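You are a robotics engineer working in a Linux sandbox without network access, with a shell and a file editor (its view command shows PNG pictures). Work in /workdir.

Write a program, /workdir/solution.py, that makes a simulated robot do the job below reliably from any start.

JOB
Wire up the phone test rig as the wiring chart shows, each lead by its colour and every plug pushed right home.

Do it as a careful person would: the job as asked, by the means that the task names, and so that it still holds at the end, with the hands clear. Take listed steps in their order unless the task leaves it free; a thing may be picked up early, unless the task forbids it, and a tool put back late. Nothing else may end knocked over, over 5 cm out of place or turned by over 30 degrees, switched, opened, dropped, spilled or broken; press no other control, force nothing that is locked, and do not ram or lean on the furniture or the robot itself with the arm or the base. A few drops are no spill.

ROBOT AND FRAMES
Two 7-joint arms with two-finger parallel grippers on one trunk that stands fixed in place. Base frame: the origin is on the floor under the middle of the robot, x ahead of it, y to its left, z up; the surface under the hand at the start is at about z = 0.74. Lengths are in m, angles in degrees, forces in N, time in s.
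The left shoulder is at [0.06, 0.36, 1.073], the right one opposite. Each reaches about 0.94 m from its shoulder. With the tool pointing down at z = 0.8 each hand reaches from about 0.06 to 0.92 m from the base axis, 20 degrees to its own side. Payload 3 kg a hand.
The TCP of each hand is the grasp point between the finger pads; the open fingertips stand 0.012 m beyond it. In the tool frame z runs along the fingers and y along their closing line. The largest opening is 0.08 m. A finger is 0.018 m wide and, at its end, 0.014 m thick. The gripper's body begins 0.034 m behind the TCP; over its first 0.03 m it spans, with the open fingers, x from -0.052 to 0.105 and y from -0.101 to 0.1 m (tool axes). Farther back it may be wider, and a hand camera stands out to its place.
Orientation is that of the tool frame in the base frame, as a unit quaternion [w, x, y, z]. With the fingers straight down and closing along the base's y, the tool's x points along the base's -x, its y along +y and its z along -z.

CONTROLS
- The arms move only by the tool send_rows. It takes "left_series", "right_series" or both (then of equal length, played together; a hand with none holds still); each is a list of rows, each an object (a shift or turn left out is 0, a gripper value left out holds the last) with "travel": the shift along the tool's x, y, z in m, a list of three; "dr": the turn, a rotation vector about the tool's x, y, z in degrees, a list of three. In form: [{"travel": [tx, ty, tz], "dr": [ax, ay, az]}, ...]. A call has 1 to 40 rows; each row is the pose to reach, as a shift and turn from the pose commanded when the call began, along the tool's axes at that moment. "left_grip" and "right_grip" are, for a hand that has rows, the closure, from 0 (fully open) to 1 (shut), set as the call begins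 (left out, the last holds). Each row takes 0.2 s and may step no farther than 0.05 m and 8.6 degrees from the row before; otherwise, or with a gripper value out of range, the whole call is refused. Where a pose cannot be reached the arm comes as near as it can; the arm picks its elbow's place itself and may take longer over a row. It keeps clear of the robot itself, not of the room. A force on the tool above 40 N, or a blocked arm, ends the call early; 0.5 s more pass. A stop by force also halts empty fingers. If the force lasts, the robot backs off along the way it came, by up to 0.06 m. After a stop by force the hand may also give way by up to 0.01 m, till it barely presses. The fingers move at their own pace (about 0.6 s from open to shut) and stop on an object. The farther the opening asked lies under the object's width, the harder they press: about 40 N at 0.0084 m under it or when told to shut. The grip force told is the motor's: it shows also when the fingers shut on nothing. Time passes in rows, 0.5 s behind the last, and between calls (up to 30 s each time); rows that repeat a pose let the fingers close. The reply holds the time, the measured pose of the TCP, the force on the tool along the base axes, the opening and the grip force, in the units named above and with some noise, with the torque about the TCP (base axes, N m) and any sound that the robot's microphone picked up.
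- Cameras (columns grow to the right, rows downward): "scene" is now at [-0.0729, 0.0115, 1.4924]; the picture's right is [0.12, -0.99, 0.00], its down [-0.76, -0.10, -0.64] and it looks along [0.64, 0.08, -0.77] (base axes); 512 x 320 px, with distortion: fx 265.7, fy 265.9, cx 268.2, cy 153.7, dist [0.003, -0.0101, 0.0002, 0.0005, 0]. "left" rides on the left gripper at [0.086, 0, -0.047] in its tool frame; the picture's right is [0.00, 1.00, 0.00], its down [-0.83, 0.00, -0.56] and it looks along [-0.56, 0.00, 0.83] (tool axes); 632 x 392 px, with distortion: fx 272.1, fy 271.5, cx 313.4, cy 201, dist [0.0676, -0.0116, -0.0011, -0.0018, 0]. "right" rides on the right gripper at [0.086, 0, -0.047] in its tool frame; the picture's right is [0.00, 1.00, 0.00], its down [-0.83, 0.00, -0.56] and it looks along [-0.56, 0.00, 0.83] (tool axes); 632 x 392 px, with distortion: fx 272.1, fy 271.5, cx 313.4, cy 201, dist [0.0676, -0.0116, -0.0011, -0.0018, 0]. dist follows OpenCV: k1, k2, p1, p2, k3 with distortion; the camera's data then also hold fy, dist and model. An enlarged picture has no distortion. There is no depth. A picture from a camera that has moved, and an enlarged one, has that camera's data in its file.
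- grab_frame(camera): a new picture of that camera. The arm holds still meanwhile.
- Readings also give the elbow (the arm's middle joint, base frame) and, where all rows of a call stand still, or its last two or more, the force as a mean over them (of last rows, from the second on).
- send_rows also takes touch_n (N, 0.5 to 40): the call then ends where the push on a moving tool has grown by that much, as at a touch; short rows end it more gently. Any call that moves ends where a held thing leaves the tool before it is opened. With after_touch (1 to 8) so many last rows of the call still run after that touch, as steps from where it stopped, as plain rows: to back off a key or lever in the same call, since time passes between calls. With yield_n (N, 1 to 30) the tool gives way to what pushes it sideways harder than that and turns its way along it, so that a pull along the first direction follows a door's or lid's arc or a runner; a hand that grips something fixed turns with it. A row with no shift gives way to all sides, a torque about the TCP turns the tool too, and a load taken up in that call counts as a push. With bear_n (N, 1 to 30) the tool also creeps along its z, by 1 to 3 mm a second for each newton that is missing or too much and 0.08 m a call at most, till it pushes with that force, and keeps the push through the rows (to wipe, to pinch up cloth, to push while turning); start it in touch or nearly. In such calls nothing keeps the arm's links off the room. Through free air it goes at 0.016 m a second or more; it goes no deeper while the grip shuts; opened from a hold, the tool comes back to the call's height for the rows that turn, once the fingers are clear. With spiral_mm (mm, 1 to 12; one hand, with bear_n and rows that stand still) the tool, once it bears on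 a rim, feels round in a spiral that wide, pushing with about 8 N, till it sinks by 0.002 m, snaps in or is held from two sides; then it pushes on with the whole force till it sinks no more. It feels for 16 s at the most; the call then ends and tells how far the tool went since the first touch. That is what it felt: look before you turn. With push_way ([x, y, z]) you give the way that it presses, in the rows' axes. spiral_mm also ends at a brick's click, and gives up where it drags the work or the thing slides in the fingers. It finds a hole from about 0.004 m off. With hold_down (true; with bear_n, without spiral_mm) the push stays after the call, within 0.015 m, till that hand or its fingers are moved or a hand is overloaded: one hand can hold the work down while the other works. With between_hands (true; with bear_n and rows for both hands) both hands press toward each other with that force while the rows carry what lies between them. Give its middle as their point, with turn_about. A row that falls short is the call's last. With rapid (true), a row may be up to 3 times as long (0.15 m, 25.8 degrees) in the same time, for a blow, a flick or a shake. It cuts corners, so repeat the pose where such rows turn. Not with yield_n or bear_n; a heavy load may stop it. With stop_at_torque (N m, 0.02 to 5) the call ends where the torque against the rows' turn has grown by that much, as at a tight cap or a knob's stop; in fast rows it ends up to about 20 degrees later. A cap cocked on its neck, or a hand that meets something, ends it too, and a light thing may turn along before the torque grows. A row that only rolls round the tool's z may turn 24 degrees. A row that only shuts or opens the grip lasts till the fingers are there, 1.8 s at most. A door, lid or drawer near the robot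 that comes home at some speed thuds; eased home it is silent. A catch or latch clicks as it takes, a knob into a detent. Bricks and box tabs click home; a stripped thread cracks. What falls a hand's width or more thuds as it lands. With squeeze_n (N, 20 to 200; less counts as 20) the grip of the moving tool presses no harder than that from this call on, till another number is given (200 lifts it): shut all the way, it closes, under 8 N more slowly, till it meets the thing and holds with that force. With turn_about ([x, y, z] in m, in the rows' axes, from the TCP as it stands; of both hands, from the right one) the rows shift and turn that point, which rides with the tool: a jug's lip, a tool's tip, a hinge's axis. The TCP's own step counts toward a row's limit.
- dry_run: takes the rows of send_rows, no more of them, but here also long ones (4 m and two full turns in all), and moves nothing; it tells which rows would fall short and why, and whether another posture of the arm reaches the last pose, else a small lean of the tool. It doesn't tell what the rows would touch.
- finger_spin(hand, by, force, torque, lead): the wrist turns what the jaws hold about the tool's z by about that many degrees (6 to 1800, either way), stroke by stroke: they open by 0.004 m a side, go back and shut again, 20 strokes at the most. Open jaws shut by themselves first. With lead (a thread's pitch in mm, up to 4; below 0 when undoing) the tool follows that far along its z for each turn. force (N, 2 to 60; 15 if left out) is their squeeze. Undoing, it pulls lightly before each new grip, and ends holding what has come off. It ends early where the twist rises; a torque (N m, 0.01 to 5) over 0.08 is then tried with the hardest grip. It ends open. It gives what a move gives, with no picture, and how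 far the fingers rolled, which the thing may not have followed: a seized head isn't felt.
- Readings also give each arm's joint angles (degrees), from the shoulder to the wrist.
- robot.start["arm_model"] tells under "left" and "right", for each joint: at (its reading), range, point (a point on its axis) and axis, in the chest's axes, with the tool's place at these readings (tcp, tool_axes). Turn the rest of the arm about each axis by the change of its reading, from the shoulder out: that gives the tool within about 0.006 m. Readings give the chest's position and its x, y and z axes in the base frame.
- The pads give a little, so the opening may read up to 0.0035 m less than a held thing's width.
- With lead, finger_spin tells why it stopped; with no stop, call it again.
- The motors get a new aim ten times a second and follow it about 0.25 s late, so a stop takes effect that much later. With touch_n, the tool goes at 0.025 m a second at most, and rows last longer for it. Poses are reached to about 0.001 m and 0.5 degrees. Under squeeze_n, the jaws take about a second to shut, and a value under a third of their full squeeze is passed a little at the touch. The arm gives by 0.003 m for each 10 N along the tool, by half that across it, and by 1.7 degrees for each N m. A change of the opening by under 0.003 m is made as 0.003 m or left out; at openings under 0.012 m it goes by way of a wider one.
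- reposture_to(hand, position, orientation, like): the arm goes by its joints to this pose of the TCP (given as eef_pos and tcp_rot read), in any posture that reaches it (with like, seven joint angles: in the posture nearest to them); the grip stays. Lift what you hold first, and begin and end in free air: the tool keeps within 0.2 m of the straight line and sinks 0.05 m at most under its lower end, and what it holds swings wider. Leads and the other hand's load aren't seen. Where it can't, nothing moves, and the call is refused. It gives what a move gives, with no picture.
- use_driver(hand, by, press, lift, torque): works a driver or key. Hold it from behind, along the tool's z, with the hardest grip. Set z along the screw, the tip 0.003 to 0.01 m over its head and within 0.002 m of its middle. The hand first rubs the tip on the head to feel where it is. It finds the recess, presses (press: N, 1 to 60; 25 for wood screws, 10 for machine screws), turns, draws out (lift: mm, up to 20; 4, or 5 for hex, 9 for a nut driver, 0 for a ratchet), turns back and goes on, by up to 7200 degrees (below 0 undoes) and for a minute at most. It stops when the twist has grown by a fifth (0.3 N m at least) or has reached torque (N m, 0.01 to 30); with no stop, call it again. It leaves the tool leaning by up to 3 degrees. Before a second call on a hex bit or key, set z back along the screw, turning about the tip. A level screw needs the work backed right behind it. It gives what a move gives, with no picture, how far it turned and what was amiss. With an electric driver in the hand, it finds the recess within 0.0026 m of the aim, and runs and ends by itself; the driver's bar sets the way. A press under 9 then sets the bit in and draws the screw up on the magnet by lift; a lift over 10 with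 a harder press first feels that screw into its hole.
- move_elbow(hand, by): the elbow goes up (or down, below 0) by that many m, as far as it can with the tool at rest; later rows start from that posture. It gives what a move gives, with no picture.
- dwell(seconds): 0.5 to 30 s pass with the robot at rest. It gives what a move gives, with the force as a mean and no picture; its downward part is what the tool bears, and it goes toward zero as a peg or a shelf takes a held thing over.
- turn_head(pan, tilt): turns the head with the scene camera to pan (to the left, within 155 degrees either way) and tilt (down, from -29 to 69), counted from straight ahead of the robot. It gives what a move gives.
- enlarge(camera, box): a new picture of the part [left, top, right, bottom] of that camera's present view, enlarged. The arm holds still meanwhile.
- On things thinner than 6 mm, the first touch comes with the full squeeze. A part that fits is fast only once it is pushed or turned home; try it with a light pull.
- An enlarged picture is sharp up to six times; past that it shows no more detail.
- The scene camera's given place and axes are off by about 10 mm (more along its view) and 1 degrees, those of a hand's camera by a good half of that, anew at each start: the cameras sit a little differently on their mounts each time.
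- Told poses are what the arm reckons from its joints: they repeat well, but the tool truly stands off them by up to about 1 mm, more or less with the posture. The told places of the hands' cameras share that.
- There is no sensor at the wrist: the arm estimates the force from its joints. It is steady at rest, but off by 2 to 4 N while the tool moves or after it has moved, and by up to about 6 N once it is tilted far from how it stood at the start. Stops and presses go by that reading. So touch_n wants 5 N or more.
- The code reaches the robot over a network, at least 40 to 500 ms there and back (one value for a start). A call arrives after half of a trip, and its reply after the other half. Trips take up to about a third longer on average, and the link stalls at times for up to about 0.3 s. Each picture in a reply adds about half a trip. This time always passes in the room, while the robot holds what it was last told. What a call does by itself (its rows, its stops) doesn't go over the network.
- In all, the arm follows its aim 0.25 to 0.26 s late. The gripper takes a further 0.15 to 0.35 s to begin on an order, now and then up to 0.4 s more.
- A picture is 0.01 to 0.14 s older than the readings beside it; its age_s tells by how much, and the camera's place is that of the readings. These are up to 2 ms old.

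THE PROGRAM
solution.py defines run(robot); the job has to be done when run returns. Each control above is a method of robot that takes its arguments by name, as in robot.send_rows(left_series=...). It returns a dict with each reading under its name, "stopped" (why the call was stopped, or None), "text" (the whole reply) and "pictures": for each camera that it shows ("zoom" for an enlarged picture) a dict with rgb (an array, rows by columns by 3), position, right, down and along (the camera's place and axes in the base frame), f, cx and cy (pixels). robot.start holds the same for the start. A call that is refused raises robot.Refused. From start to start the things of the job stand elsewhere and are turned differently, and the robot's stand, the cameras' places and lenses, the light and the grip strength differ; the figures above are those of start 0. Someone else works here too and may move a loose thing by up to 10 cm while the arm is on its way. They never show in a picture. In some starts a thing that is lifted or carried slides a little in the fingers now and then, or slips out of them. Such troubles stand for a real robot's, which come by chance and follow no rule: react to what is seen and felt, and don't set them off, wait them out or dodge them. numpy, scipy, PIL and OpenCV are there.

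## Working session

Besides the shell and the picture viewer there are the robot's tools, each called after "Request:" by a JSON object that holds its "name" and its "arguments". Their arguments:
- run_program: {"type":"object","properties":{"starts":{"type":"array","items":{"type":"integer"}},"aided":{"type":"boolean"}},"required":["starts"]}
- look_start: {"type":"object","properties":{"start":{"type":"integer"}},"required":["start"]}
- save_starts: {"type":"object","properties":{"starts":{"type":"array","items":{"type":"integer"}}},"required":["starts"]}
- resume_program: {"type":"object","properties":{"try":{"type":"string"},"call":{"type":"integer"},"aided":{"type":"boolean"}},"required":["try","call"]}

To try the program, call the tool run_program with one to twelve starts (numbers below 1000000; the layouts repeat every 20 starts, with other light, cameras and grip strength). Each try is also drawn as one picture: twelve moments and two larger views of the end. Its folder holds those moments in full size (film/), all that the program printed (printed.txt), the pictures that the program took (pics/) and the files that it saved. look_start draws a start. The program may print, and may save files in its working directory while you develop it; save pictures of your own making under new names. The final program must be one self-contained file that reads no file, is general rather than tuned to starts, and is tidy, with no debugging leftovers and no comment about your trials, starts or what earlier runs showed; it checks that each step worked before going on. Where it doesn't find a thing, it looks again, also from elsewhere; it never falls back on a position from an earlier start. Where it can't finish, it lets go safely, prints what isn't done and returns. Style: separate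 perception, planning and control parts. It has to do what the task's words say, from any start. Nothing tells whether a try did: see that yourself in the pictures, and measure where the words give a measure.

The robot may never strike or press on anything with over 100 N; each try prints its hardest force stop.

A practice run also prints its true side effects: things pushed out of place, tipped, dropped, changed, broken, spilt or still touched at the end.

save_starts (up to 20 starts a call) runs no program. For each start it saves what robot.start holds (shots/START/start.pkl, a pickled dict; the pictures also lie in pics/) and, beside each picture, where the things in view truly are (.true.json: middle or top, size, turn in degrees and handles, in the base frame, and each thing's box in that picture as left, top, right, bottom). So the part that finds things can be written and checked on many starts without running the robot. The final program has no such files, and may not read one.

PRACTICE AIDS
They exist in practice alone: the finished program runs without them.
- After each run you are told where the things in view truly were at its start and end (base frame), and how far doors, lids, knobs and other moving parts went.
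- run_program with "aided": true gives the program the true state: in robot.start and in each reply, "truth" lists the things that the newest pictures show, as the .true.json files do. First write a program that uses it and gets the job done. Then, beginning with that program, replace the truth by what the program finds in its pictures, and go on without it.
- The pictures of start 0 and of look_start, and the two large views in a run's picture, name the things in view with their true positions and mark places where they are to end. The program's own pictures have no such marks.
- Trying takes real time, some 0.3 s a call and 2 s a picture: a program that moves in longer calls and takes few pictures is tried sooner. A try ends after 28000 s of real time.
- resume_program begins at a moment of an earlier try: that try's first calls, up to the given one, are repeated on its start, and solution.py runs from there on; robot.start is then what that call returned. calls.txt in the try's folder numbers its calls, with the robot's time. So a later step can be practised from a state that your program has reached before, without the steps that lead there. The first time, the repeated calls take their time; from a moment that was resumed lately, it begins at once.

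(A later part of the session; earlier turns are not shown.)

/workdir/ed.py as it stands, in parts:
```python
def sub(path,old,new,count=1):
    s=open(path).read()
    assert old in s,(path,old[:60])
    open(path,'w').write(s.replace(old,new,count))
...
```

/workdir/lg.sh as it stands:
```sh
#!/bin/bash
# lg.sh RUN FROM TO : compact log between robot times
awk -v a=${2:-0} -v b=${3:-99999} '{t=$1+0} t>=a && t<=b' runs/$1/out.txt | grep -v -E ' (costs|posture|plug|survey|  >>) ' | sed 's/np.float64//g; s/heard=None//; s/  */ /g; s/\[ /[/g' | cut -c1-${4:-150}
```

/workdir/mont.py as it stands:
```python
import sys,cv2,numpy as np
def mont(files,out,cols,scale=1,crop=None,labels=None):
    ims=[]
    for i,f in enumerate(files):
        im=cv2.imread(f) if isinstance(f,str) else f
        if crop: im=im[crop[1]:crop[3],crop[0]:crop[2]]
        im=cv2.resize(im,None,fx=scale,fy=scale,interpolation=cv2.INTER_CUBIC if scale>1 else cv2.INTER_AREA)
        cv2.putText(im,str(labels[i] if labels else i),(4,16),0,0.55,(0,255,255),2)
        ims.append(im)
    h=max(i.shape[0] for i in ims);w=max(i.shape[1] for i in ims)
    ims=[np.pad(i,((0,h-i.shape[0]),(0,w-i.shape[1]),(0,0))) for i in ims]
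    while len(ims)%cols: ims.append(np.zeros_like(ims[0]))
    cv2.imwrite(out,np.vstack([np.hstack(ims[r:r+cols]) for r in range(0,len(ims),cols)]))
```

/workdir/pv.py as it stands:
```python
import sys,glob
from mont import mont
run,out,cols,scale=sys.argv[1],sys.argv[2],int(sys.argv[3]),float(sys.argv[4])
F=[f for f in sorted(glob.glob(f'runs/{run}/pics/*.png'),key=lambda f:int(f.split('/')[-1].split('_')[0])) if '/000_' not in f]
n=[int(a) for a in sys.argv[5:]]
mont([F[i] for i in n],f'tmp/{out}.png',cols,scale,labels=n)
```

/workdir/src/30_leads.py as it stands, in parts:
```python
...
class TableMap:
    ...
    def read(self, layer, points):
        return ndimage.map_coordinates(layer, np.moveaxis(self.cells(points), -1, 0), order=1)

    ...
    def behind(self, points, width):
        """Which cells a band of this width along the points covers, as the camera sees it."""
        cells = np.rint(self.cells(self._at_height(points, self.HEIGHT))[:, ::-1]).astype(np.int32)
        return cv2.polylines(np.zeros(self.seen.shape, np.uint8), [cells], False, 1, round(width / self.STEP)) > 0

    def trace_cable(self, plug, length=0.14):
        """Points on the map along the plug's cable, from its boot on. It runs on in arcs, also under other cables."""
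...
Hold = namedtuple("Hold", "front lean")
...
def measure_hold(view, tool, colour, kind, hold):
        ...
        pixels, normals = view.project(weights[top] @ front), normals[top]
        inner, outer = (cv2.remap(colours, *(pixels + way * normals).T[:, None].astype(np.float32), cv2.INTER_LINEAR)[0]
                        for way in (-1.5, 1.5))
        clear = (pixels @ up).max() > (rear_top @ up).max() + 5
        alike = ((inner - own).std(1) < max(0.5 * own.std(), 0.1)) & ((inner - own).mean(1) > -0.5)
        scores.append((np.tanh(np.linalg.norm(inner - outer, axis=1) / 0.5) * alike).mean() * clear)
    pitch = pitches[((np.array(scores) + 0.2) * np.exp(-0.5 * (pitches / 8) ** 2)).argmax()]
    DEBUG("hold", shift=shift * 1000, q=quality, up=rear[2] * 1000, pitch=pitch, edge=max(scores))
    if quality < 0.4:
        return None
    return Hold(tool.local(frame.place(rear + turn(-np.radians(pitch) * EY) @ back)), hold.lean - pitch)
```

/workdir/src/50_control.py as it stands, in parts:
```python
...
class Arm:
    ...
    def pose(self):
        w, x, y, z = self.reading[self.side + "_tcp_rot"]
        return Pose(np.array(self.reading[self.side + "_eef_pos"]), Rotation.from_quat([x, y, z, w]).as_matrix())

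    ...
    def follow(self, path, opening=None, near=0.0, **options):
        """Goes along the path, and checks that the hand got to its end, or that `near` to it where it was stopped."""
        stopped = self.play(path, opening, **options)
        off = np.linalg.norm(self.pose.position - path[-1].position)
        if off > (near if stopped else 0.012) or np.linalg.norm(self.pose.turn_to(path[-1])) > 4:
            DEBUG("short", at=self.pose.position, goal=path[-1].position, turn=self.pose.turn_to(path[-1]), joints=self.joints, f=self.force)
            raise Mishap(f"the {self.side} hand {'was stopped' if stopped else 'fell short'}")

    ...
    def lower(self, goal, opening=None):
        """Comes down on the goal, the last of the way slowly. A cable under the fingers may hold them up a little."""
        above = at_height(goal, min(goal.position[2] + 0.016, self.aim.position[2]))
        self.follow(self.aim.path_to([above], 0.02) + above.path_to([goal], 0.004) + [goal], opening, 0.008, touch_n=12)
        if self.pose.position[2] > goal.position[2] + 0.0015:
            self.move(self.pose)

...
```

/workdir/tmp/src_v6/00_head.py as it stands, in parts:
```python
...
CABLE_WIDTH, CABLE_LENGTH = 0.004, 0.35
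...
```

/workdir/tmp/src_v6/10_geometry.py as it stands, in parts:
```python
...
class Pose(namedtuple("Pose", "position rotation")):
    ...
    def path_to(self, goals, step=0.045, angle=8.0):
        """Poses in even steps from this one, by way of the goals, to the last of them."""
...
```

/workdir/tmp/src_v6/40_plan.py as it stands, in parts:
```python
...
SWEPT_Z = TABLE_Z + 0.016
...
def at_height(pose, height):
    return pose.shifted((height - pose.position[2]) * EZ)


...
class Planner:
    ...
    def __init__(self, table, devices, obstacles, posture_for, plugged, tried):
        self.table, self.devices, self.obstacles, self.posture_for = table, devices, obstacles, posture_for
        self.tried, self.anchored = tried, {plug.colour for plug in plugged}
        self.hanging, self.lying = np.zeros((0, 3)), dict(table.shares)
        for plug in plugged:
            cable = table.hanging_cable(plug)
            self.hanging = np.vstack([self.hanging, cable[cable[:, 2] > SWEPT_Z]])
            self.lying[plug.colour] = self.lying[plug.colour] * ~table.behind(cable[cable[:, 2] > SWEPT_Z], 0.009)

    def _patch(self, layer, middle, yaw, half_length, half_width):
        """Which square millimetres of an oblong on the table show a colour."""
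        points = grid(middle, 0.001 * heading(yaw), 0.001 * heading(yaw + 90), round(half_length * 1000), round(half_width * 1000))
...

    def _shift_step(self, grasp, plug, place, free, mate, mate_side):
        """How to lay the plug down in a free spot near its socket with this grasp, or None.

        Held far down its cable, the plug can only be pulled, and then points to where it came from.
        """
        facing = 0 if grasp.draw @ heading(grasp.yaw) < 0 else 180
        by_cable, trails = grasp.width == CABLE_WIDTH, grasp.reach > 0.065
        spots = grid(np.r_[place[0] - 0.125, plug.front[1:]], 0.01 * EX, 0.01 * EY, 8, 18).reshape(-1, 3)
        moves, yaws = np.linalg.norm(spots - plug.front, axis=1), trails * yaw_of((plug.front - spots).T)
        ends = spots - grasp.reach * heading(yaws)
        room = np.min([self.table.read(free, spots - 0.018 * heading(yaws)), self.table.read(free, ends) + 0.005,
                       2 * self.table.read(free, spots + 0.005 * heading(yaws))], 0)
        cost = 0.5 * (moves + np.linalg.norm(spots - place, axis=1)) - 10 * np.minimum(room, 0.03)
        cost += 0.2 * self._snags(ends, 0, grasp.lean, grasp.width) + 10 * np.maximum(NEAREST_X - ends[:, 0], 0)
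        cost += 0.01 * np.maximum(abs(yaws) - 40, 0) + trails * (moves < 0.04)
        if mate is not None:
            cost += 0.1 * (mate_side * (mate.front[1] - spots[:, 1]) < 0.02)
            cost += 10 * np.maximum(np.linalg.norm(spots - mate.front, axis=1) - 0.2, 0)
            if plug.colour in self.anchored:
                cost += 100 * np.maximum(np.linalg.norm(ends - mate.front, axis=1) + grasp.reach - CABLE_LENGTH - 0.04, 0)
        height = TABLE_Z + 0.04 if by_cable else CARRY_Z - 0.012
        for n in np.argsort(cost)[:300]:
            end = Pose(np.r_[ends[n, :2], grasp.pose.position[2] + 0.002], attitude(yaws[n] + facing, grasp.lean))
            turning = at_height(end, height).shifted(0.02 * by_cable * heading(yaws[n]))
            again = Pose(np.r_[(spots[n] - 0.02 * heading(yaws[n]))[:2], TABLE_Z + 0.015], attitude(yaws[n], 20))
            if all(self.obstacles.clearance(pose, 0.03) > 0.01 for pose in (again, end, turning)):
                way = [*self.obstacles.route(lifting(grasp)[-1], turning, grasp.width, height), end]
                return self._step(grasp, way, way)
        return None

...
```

View /workdir/tmp/b.png

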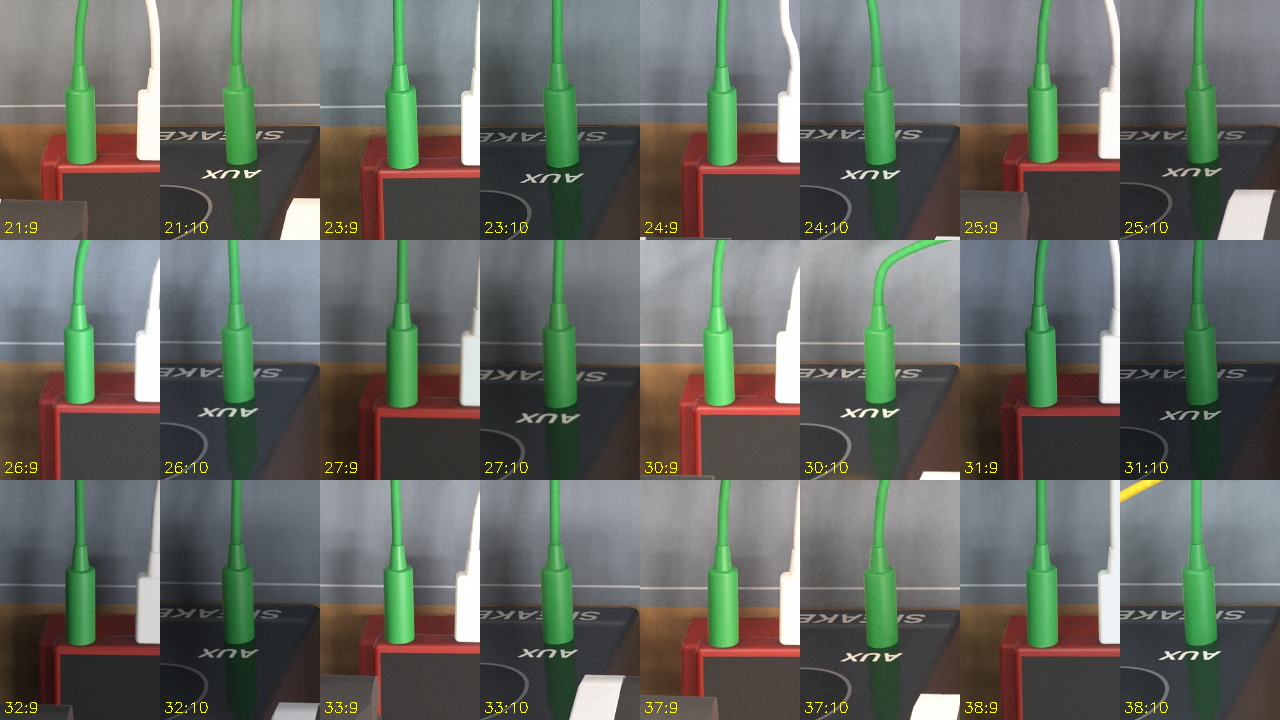

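```bash
cd /workdir && python3 p2.py 99 018_start8 018_start10 018_start7 018_start15; ./lg.sh 019_start30 230 330 200 | grep -E "STEP|short|MISHAP|gripped|hooked"; ./lg.sh 019_start33 320 420 160 | grep -v -E "close|seat"
```

```text
start8  S1(p27,r17,c0) 2 4 10 7~0 S11(p83,r17,c30)!stop[84] S11(p91,r17,c31) 11 9 8 6 5~4 3 1 S0(p152,r85,c90) 0 | 1034s
start10  7 S10(p44,r63,c52) 11 10(c72,p61)!grip[62] 10(c42,p70) S9(p78,r47,c62)!stop[78] 9 S8(p91,r43,c75) S6(p96,r15,c48) 6 8 S4~8(p120,r49,c70) 4 5 2 3 1 0 | 1118s
start7  5 2(c59,p37) S3~8(p46,r65,c58)!grip[46] S3~8(p53,r71,c62) 4~0 3 1 S0(p83,r77,c66) 0 6 10 9 8 7(c62,p133) 11 | 855s
start15  4 5 2 3 S1(p61,r55,c70) 0 S1~4(p72,r63,c72)!grip[72] S1~8(p76,r63,c74) 6 11(c46,p97) 9 8 7 10 1 | 818s
232s c157 p62 STEP k=9 shift=None grasp=((8.566), (28.0), (0.024), (0.011), (0.02), (23.0)) entry=[0.017 -0.017 0. ] draw=0.026 bl=set() at=[0.5758 -0.2211 0.7454]
246s c166 p64 gripped gap=0.0095 force=[4.5 1.7 3.1] err=[0.4472 -0.1019 0.9857]
248s c167 p64 short at=[0.544 -0.2257 0.7672] goal=[0.5274 -0.2266 0.7703] turn=[0.0836 0.0974 -0.5503] joints=[-61.2 64.5 63. 137. -126.1 45.1 85.5] f=[5.2 2.4 2.5]
252s c169 p64 MISHAP what=the right hand was stopped
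268s c180 p71 STEP k=9 shift=[0.475 -0.2211 0.7537] grasp=((14.031), (0.0), (0.045), (0.004), (0.013), (44.6)) entry=[-0.0232 0.0062 0. ] draw=0.026 bl=set() at=[0.5829 -0.2111 0.7454]
281s c187 p71 gripped gap=0.0019 force=[-0.7 -1.8 6.1] err=[0.5309 0.243 0.7 ]
302s c199 p78 STEP k=9 shift=None grasp=((24.868), (20.0), (0.02), (0.011), (0.02), (11.0)) entry=[0. 0. 0.] draw=0.026 bl=set() at=[0.5391 -0.1906 0.7454]
315s c208 p80 gripped gap=0.0097 force=[1.8 3. 2.7] err=[0.445 0.0304 0.0973]
321s c198 p71 gripped gap=0.012 force=[-0.7 1.2 1.7] err=[-0.6467 -0.4846 -0.2469]
334s c201 p72 hold shift=[0.485 0.3333 -0.95 ] q=0.5113 up=-0.848 pitch=0.75 edge=0.9996
334s c201 p72 socket score=0.8471 shift=[0. -0.4288 -0.5006]
339s c204 p72 probe at=[-4.3 0.6 -0.1] push=9.2 
340s c205 p72 push at=[-2.7 0.4 0.3] push=10.2 f=[-10.2 -0.4 2.2] 
341s c206 p72 push at=[-0.308 0.219 0.3428] push=11.3 f=[-11.3 0.5 2.3] heard=snap
342s c207 p72 push at=[0.5 0.219 0.3428] push=16.4 f=[-16.4 0.1 3.8] 
343s c208 p72 push at=[0.5 0.219 0.3428] push=21.4 f=[-21.4 -0.2 3.6] 
358s c218 p76 STEP k=6 shift=None grasp=((59.391), (16.0), (0.018), (0.016), (0.025), (6.959)) entry=None draw=0.008 bl=set() at=[0.5105 0.1089 0.7445]
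362s c220 p77 hover d=[-0.7385 1.12 0. ] yaw=5.714 q=0.528
367s c222 p77 gripped gap=0.015 force=[0.2 -0.2 2.2] err=[0.3981 -0.3168 0.0531]
378s c225 p78 hold shift=[0.9 0.2 3.8] q=0.4071 up=3.931 pitch=-1.5 edge=0.7618
378s c225 p78 socket score=0.6613 shift=[0. -0.1 -1.4]
383s c228 p78 probe at=[-5.9 0.4 -0.6] push=-1.3 
384s c229 p78 probe at=[-1.7 0.1 -0.6] push=-2.4 
385s c230 p78 push at=[1.3 0.3 0.2] push=0.1 f=[-0.1 -0.6 0.9] 
386s c231 p78 push at=[1.4 0.3 0.4] push=8 f=[-8. -2.2 1.5] 
387s c232 p78 push at=[1.4 0.3 0.4] push=13.2 f=[-13.2 -3.2 2.8] 
388s c233 p78 push at=[1.5 0.3 0.5] push=20.2 f=[-20.2 -3.5 4.5] 
390s c234 p78 push at=[1.6 0.3 0.5] push=24.8 f=[-24.8 -4.2 4.2] 
395s c238 p78 regrip gap=0
409s c247 p83 STEP k=6 shift=None grasp=((4.468), (28.0), (0.024), (0.016), (0.025), (8.4)) entry=None draw=0.008 bl=set() at=[0.6447 -0.0045 0.7445]
413s c249 p84 hover d=[-1.2 0. 0. ] yaw=0.7385 q=0.8685
418s c251 p84 gripped gap=0.015 force=[0.2 -0.5 4.6] err=[-0.5163 -0.4469 0.2857]
```

```bash
cd /workdir && python3 pv.py 019_start33 tmp/b.png 3 0.75 75 77 78 82 84 85; python3 t25.py 018_start8:83,11 018_start10:78,9 019_start30:62,9
```

```text
83 11 q0.89 (array([-86.511,   0.   ,   0.017,   0.011,   0.031,  30.227]), None, set(), array([ 0.5426, -0.2355,  0.7544])) 0.8
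78 9 q0.91 (array([-0.2  , 12.   ,  0.047,  0.004,  0.025, 61.6  ]), None, set(), array([ 0.4726, -0.2438,  0.7553])) 0.3
62 9 q0.94 (array([ 8.566, 28.   ,  0.024,  0.011,  0.02 , 23.   ]), array([ 0.017, -0.017,  0.   ]), set(), None) 0.4
```

View /workdir/tmp/b.png

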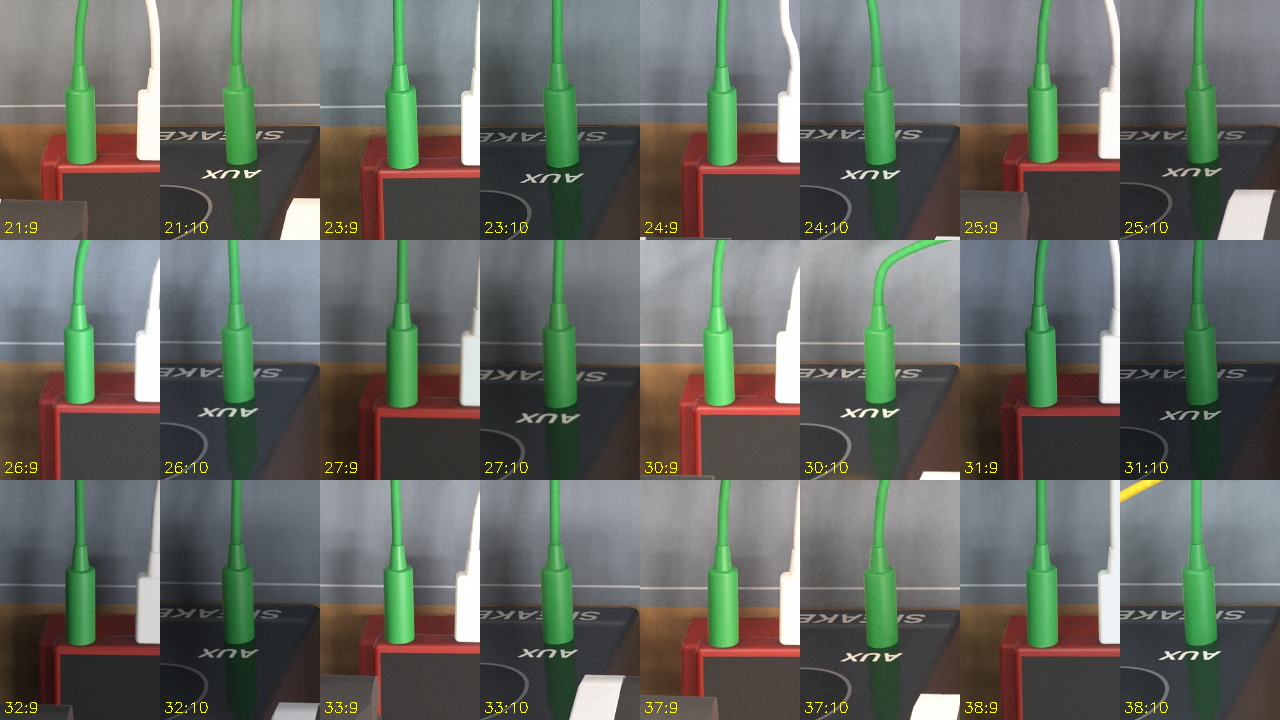

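View /workdir/tmp/a.png

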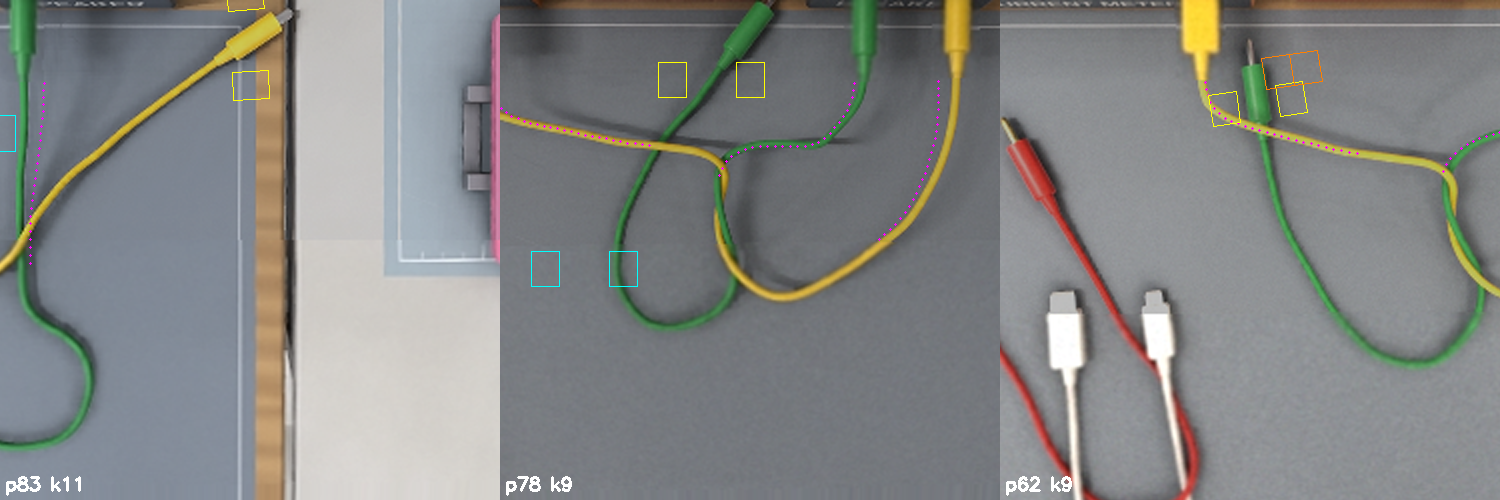

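```bash
cd /workdir && cat pv.py; rm -f tmp/tmp/b.png* ; python3 pv.py 019_start33 b 3 0.75 75 77 78 82 84 85; ls -t tmp | head -3
```

```text
import sys,glob
from mont import mont
run,out,cols,scale=sys.argv[1],sys.argv[2],int(sys.argv[3]),float(sys.argv[4])
F=[f for f in sorted(glob.glob(f'runs/{run}/pics/*.png'),key=lambda f:int(f.split('/')[-1].split('_')[0])) if '/000_' not in f]
n=[int(a) for a in sys.argv[5:]]
mont([F[i] for i in n],f'tmp/{out}.png',cols,scale,labels=n)
b.png
a.png
o1
```

View /workdir/tmp/b.png

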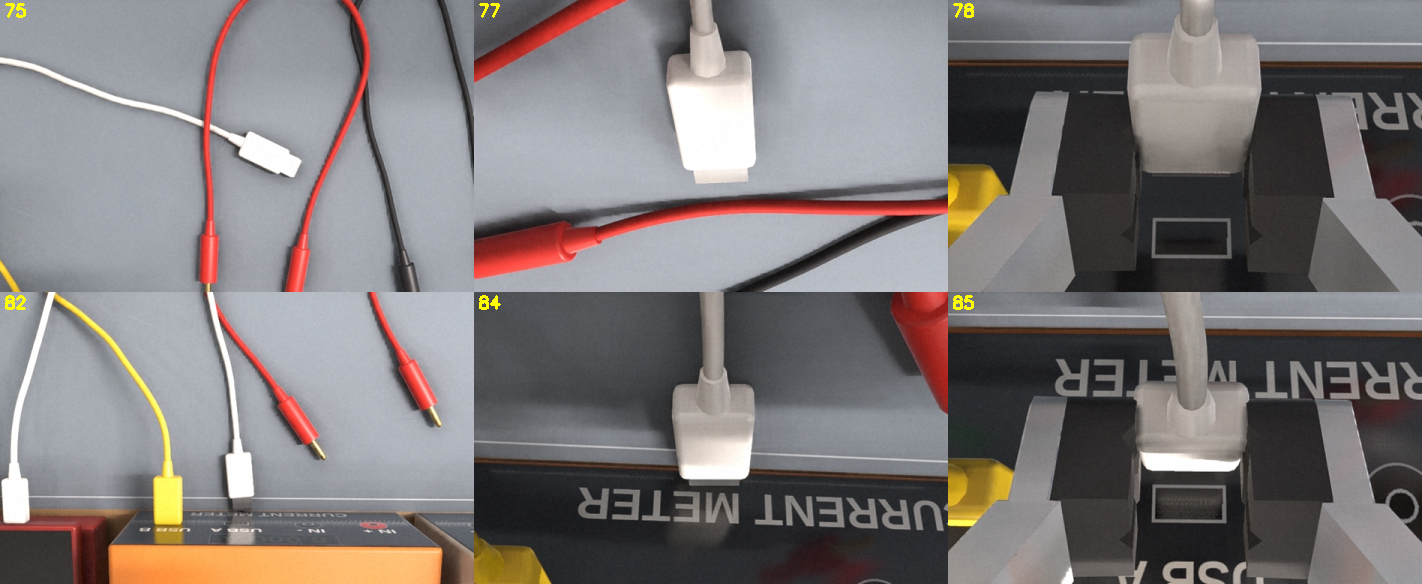

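```bash
cd /workdir && grep -h " hold " runs/01[789]_*/out.txt | sed -E 's/.*shift=\[(.*)\] q=([0-9.]+) up=(-?[0-9.e-]+) pitch=(-?[0-9.]+) edge=(.*)/\1 \2 \3 \4 \5/' > tmp/holds.txt; python3 - <<'E'
import numpy as np
H=np.loadtxt('/workdir/tmp/holds.txt'); print(len(H)); np.set_printoptions(precision=2,suppress=True)
print(np.percentile(H,[1,5,25,50,75,95,99],axis=0))
E
grep " hold " runs/01[789]_*/out.txt | awk -F'q=' '{split($2,a," "); split($2,b,"up="); u=b[2]+0; if (a[1]<0.47 || u>2 || u<-2) print}' | sed 's/runs.//; s/.out.txt//; s/  */ /g' | cut -c1-130
```

```text
396
[[-2.8  -0.95 -2.12  0.5  -1.83 -3.05  0.22]
 [-2.3  -0.5  -1.6   0.57 -1.4  -1.    0.51]
 [-1.4  -0.1  -0.56  0.63 -0.5   0.    0.8 ]
 [-0.31  0.16  0.1   0.67  0.04  0.25  0.96]
 [ 1.08  0.4   0.6   0.76  0.46  0.5   0.99]
 [ 3.73  0.8   1.5   0.81  1.37  1.75  1.  ]
 [ 6.36  1.    2.2   0.83  1.86  4.26  1.  ]]
017_start10:1171s c522 p173 hold shift=[-0.42 -0.1283 0.3 ] q=0.4545 up=0.2297 pitch=-2 edge=0.6499
017_start13:408s c216 p77 hold shift=[4.3 0.3 3.6] q=0.4233 up=4.145 pitch=-1.5 edge=0.797
017_start13:459s c245 p84 hold shift=[ 7.6 0.8 -1.4] q=0.4644 up=-1.153 pitch=1.75 edge=0.9885
018_start15:675s c364 p123 hold shift=[-0.1 0.5 -3.1] q=0.589 up=-3.106 pitch=7.75 edge=0.9879
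018_start16:237s c136 p56 hold shift=[3.6 0.7 2. ] q=0.642 up=2.274 pitch=-5.25 edge=0.8291
019_start24:765s c472 p164 hold shift=[5.2 0.2 3.3] q=0.5262 up=3.77 pitch=-7.25 edge=0.4246
019_start32:102s c56 p29 hold shift=[ 3.6 0.2 -2.6] q=0.6734 up=-2.103 pitch=0.75 edge=0.9975
019_start32:302s c171 p63 hold shift=[ 4.6 0.1 -3.3] q=0.6921 up=-2.922 pitch=1 edge=0.7577
019_start33:378s c225 p78 hold shift=[0.9 0.2 3.8] q=0.4071 up=3.931 pitch=-1.5 edge=0.7618
```

```bash
cd /workdir && cat > t34.py <<'E'
import re,glob,sys
import numpy as np
last=[]
for f in sorted(glob.glob('runs/01[6789]_*/out.txt')):
    seq=[];k=None
    for l in open(f):
        m=re.search(r'^(\d+)s c\d+ p(\d+) +(\S+)',l)
        if not m: continue
        if m[3]=='STEP': k=re.search(r'k=(\d+)',l)[1]; seq=[]
        if m[3] in('probe','push'):
            x=float(re.search(r'at=\[ *(-?[\d.e-]+)',l)[1]); p=float(re.search(r'push=(-?[\d.e-]+)',l)[1])
            if m[3]=='push' and seq and seq[-1][0]=='probe': last.append(seq[-1][1:])
            seq.append((m[3],x,p))
        if m[3]=='regrip':
            pr=[s for s in seq if s[0]=='probe']; pu=[s for s in seq if s[0]=='push']
            print(f[5:-8],'p'+m[2],'k',k,'probe',pr and pr[-1][1:],'push',pu and pu[-1][1:],l.split()[-1]); seq=[]
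last=np.array(last); print(len(last),np.percentile(last,[0,1,5,50,95],axis=0))
E
python3 t34.py
```

```text
016_start1 p86 k 11 probe (-4.9, 10.5) push [] gap=0.0092
016_start1 p95 k 10 probe (-4.9, 9.7) push [] gap=0.0097
016_start1 p262 k 2 probe (-5.2, 14.4) push [] gap=0.0095
016_start10 p48 k 2 probe (-4.7, 8.6) push [] gap=0.0098
016_start10 p56 k 3 probe (-5.5, 10.3) push [] gap=0.0095
016_start10 p114 k 10 probe (-5.8, 9.3) push [] gap=0.0098
016_start11 p91 k 11 probe (-3.4, 6.3) push [] gap=0.0095
016_start11 p126 k 10 probe (-4.8, 7.9) push [] gap=0.0095
016_start12 p65 k 10 probe (-4.4, 12.8) push [] gap=0.0094
016_start12 p89 k 11 probe (-3.6, 6.3) push [] gap=0.0095
016_start13 p36 k 10 probe (-3.7, 9.4) push [] gap=0.0094
016_start13 p55 k 11 probe (-4.4, 11.8) push [] gap=0.0094
016_start13 p70 k 6 probe (-2.8, 5.2) push [] gap=0.0151
016_start13 p161 k 7 probe (-5.5, 11.1) push (-3.0, 25.4) gap=0.0151
016_start4 p36 k 10 probe (-4.7, 13.0) push [] gap=0.0098
016_start4 p94 k 2 probe (-5.3, 12.5) push [] gap=0.0096
016_start4 p153 k 11 probe (-4.1, 9.6) push [] gap=0.0096
016_start4 p180 k 3 probe (-4.4, 8.8) push [] gap=0.0098
016_start4 p194 k 5 probe [] push [] gap=0.0096
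016_start5 p63 k 3 probe (-5.3, 12.7) push [] gap=0.0097
016_start5 p86 k 10 probe (-4.2, 7.5) push [] gap=0.0095
016_start5 p109 k 11 probe (-4.9, 12.3) push [] gap=0.0092
016_start5 p220 k 9 probe (-5.2, 10.5) push (-1.4, 25.2) gap=0.0097
016_start6 p29 k 1 probe (-5.2, 15.3) push [] gap=0.0153
016_start6 p57 k 2 probe (-4.4, 7.7) push [] gap=0.0096
016_start6 p82 k 10 probe (-4.7, 10.1) push [] gap=0.0096
016_start6 p101 k 11 probe (-4.5, 9.9) push [] gap=0.0094
016_start8 p56 k 11 probe (-5.0, 12.9) push [] gap=0.0097
016_start8 p65 k 10 probe (-4.8, 12.3) push [] gap=0.0097
016_start8 p112 k 6 probe (-4.1, 4.9) push [] gap=0.0151
016_start9 p48 k 3 probe (-5.0, 7.0) push [] gap=0.0098
016_start9 p81 k 10 probe (-5.2, 14.4) push [] gap=0.0095
016_start9 p126 k 11 probe (-5.0, 9.7) push [] gap=0.0092
017_start1 p48 k 2 probe (-5.7, 10.9) push [] gap=0.0095
017_start1 p66 k 3 probe (-5.7, 8.9) push (2.9, 6.2) gap=0.0094
017_start1 p84 k 11 probe (-5.3, 11.0) push [] gap=0.0095
017_start1 p119 k 10 probe (-5.2, 10.7) push [] gap=0.0098
017_start10 p48 k 2 probe (-5.1, 10.4) push [] gap=0.0098
017_start10 p92 k 11 probe (-3.6, 10.9) push [] gap=0.0098
017_start12 p63 k 3 probe (-4.6, 11.4) push [] gap=0.0099
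017_start12 p95 k 10 probe (-4.5, 10.5) push [] gap=0.0096
017_start12 p126 k 11 probe (-4.3, 6.4) push [] gap=0.0099
017_start13 p36 k 10 probe (-3.8, 7.4) push [] gap=0.0094
017_start13 p55 k 11 probe (-4.7, 10.6) push [] gap=0.0094
017_start13 p77 k 6 probe (-2.6, 1.1) push (2.3, 24.7) gap=0
017_start13 p84 k 6 probe (-1.8, -0.2) push (2.9, 7.8) gap=0.0151
017_start13 p115 k 2 probe (-5.6, 11.4) push [] gap=0.0101
017_start17 p109 k 11 probe (-5.3, 11.2) push [] gap=0.0095
017_start17 p131 k 10 probe (-4.2, 9.8) push [] gap=0.0098
017_start4 p36 k 10 probe (-5.4, 13.7) push [] gap=0.0096
017_start4 p55 k 11 probe (-4.2, 8.8) push [] gap=0.0098
017_start4 p108 k 2 probe (-4.5, 10.0) push [] gap=0.0098
017_start5 p48 k 5 probe (-4.2, 9.5) push (-1.9, 23.6) gap=0.0095
017_start5 p64 k 2 probe (-5.5, 11.0) push [] gap=0.0097
017_start5 p71 k 3 probe (-6.2, 15.0) push [] gap=0.0095
017_start5 p93 k 10 probe (-4.4, 7.2) push [] gap=0.0092
017_start5 p110 k 11 probe (-5.4, 10.9) push [] gap=0.0092
017_start9 p39 k 2 probe (-5.7, 13.3) push [] gap=0.0095
017_start9 p48 k 3 probe (-4.9, 7.8) push [] gap=0.0098
017_start9 p108 k 11 probe (-4.8, 10.4) push [] gap=0.0095
018_start0 p119 k 10 probe (-4.9, 10.8) push [] gap=0.0099
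018_start0 p126 k 11 probe (-5.1, 12.4) push [] gap=0.0099
018_start10 p54 k 11 probe (-4.2, 9.0) push [] gap=0.0098
018_start10 p150 k 2 probe (-4.7, 11.2) push [] gap=0.0098
018_start14 p48 k 2 probe (-4.9, 8.7) push [] gap=0.0099
018_start14 p63 k 11 probe (-4.1, 11.6) push [] gap=0.0096
018_start14 p91 k 10 probe (-4.2, 11.2) push [] gap=0.0099
018_start14 p114 k 3 probe (-4.6, 9.4) push [] gap=0.0099
018_start15 p48 k 2 probe (-4.5, 8.9) push [] gap=0.01
018_start15 p99 k 11 probe (-3.7, 9.1) push [] gap=0.0096
018_start15 p129 k 10 probe (-3.5, 7.1) push [] gap=0.0094
018_start16 p99 k 10 probe (-5.5, 12.1) push [] gap=0.0095
018_start16 p108 k 11 probe (-4.6, 8.4) push [] gap=0.0095
018_start18 p48 k 3 probe (-5.0, 9.9) push [] gap=0.0099
018_start18 p73 k 2 probe (-4.6, 11.3) push [] gap=0.0096
018_start18 p113 k 10 probe (-4.1, 7.5) push [] gap=0.0094
018_start19 p107 k 11 probe (-5.1, 12.3) push [] gap=0.0096
018_start19 p116 k 10 probe (-4.4, 8.7) push [] gap=0.0099
018_start2 p56 k 10 probe (-4.9, 8.1) push [] gap=0.0092
018_start2 p82 k 11 probe (-4.7, 9.6) push [] gap=0.0099
018_start3 p92 k 10 probe (-4.6, 9.5) push [] gap=0.0095
018_start3 p102 k 11 probe (-4.8, 10.5) push [] gap=0.0092
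018_start7 p72 k 3 probe (-6.3, 11.8) push [] gap=0.0097
018_start7 p111 k 10 probe (-4.6, 12.7) push [] gap=0.0094
018_start7 p141 k 11 probe (-4.5, 9.8) push [] gap=0.0097
018_start8 p65 k 10 probe (-5.1, 9.6) push [] gap=0.0097
018_start8 p101 k 11 probe (-4.2, 9.8) push [] gap=0.0099
018_start8 p122 k 6 probe (-4.1, 6.6) push [] gap=0.0151
018_start9 p39 k 2 probe (-5.5, 11.2) push [] gap=0.0095
019_start21 p40 k 5 probe (-4.2, 8.6) push (-1.9, 23.2) gap=0.0096
019_start21 p49 k 2 probe (-5.1, 14.7) push [] gap=0.0096
019_start21 p94 k 11 probe (-4.3, 11.3) push [] gap=0.0096
019_start21 p119 k 10 probe (-4.0, 7.8) push [] gap=0.01
019_start23 p49 k 4 probe (-2.7, 7.5) push (-0.3116, 26.3) gap=0.0095
019_start23 p74 k 3 probe (-5.0, 11.4) push [] gap=0.0095
019_start23 p80 k 1 probe (-4.1, 8.7) push [] gap=0.0151
019_start23 p92 k 10 probe (-4.5, 10.2) push [] gap=0.0095
019_start23 p102 k 11 probe (-4.7, 11.4) push [] gap=0.0092
019_start24 p145 k 11 probe (-4.2, 7.5) push [] gap=0.0099
019_start24 p157 k 10 probe (-4.8, 10.9) push [] gap=0.0097
019_start25 p63 k 2 probe (-3.8, 7.9) push [] gap=0.0099
019_start25 p70 k 3 probe (-5.0, 9.3) push [] gap=0.0099
019_start25 p92 k 10 probe (-5.4, 11.4) push [] gap=0.0094
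019_start25 p109 k 11 probe (-4.4, 9.2) push [] gap=0.0099
019_start26 p71 k 2 probe (-4.7, 7.5) push [] gap=0.0096
019_start26 p77 k 3 probe (-4.4, 7.3) push [] gap=0.0096
019_start26 p100 k 10 probe (-4.2, 9.0) push [] gap=0.0096
019_start26 p117 k 11 probe (-4.0, 8.3) push [] gap=0.0092
019_start27 p39 k 2 probe (-4.9, 9.8) push [] gap=0.0094
019_start27 p62 k 3 probe (-4.6, 10.8) push [] gap=0.0094
019_start27 p111 k 10 probe (-4.3, 8.2) push [] gap=0.0094
019_start27 p141 k 11 probe (-5.3, 12.0) push [] gap=0.0099
019_start30 p36 k 11 probe (-4.5, 8.4) push [] gap=0.0095
019_start30 p130 k 3 probe (-5.3, 12.4) push [] gap=0.01
019_start30 p151 k 2 probe (-5.3, 10.5) push [] gap=0.0095
019_start31 p56 k 2 probe (-3.8, 7.7) push [] gap=0.0099
019_start31 p91 k 11 probe (-4.4, 9.2) push [] gap=0.0095
019_start31 p126 k 10 probe (-4.3, 10.8) push [] gap=0.0095
019_start32 p95 k 10 probe (-5.0, 8.9) push [] gap=0.0096
019_start32 p126 k 11 probe (-4.3, 9.9) push [] gap=0.0098
019_start33 p36 k 10 probe (-4.2, 10.7) push [] gap=0.0095
019_start33 p46 k 11 probe (-4.8, 8.9) push [] gap=0.0092
019_start33 p78 k 6 probe (-1.7, -2.4) push (1.6, 24.8) gap=0
019_start37 p56 k 3 probe (-4.7, 11.3) push [] gap=0.0095
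019_start37 p100 k 11 probe (-5.0, 10.7) push [] gap=0.0095
019_start37 p131 k 10 probe (-3.9, 6.4) push [] gap=0.0098
019_start38 p87 k 11 probe (-3.4, 6.6) push [] gap=0.0094
019_start38 p113 k 10 probe (-4.6, 9.5) push [] gap=0.0096
391 [[-6.7  -2.4 ]
 [-6.3  -0.42]
 [-5.7   5.  ]
 [-4.5   9.5 ]
 [-3.05 12.9 ]]
```

```bash
cd /workdir && cp -r src tmp/src_v7 && python3 - <<'E'
from ed import *
sub('src/30_leads.py','''    if quality < 0.4:
        return None
    return Hold(''','''    if quality < 0.4 + 20 * abs(rear[2]):
        return None
    return Hold(''')
sub('src/40_plan.py','''        self.hanging, self.lying = np.zeros((0, 3)), dict(table.shares)
''','''        self.hanging, self.lying = np.zeros((0, 3)), dict(table.shares)
        self.loops = np.zeros(table.seen.shape, np.float32)
''')
sub('src/40_plan.py','''~table.behind(cable[cable[:, 2] > SWEPT_Z], 0.009)
''','''~table.behind(cable[cable[:, 2] > SWEPT_Z], 0.009)
            if sum(other.colour == plug.colour for other in plugged) == 2:
                self.loops[table.behind(table.trace_cable(plug, CABLE_LENGTH / 2), 0.008)] = 1
''')
sub('src/40_plan.py','''    def _shift_step(self''','''    def _crosses_loop(self, start, ends):
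        """Whether the straight ways to these ends cross a lead that is plugged in at both ends, and so can't give way."""
        return self.table.read(self.loops, start + np.linspace(0, 1, 41)[:, None, None] * (ends - start)).max(0) > 0.5

    def _shift_step(self''')
sub('src/40_plan.py','''        cost += 0.01 * np.maximum(abs(yaws) - 40, 0) + trails * (moves < 0.04)
''','''        cost += 0.01 * np.maximum(abs(yaws) - 40, 0) + trails * (moves < 0.04)
        cost += 0.25 * self._crosses_loop(grasp.pose.position, ends)
''')
sub('src/50_control.py','''        above = at_height(goal, min(goal.position[2] + 0.016, self.aim.position[2]))
        self.follow(self.aim.path_to([above], 0.02) + above.path_to([goal], 0.004) + [goal], opening, 0.008, touch_n=12)
''','''        high, low = (at_height(goal, min(goal.position[2] + above, self.aim.position[2])) for above in (0.016, 0.002))
        path = self.aim.path_to([high], 0.02) + high.path_to([low], 0.004) + low.path_to([goal], 0.0008)
        self.follow(path + [goal], opening, 0.008, touch_n=12)
''')
E
./mk.sh; python3 t25.py 019_start38:132,6:69,2 018_start10:78,9 019_start30:71,9 019_start32:67,2 019_start24:150,10
```

```text
1852 solution.py
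132 6 q0.90 (array([-10.671,  12.   ,   0.047,   0.004,   0.013,  41.8  ]), array([-0.   , -0.008,  0.   ]), set(), array([ 0.5628, -0.2012,  0.7553])) 0.8
69 2 q0.92 (array([-6.192, 12.   ,  0.049,  0.004,  0.013, 38.6  ]), array([0., 0., 0.]), set(), array([0.5605, 0.0003, 0.7553])) 0.7
78 9 q0.91 (array([-0.2  , 12.   ,  0.047,  0.004,  0.025, 61.6  ]), None, set(), array([ 0.4926, -0.3338,  0.7553])) 0.4
71 9 q0.92 (array([14.031,  0.   ,  0.045,  0.004,  0.013, 44.6  ]), array([-0.0232,  0.0062,  0.    ]), set(), array([ 0.475 , -0.2211,  0.7537])) 0.5
67 2 q0.93 (array([-16.307,   0.   ,   0.047,   0.004,   0.013,  36.6  ]), array([-0.002 , -0.0035,  0.    ]), set(), array([0.5917, 0.0478, 0.7537])) 0.6
150 10 q0.91 (array([ 62.12 ,  12.   ,   0.135,   0.004,   0.013, 124.168]), None, set(), array([ 0.4615, -0.3742,  0.7553])) 0.7
```

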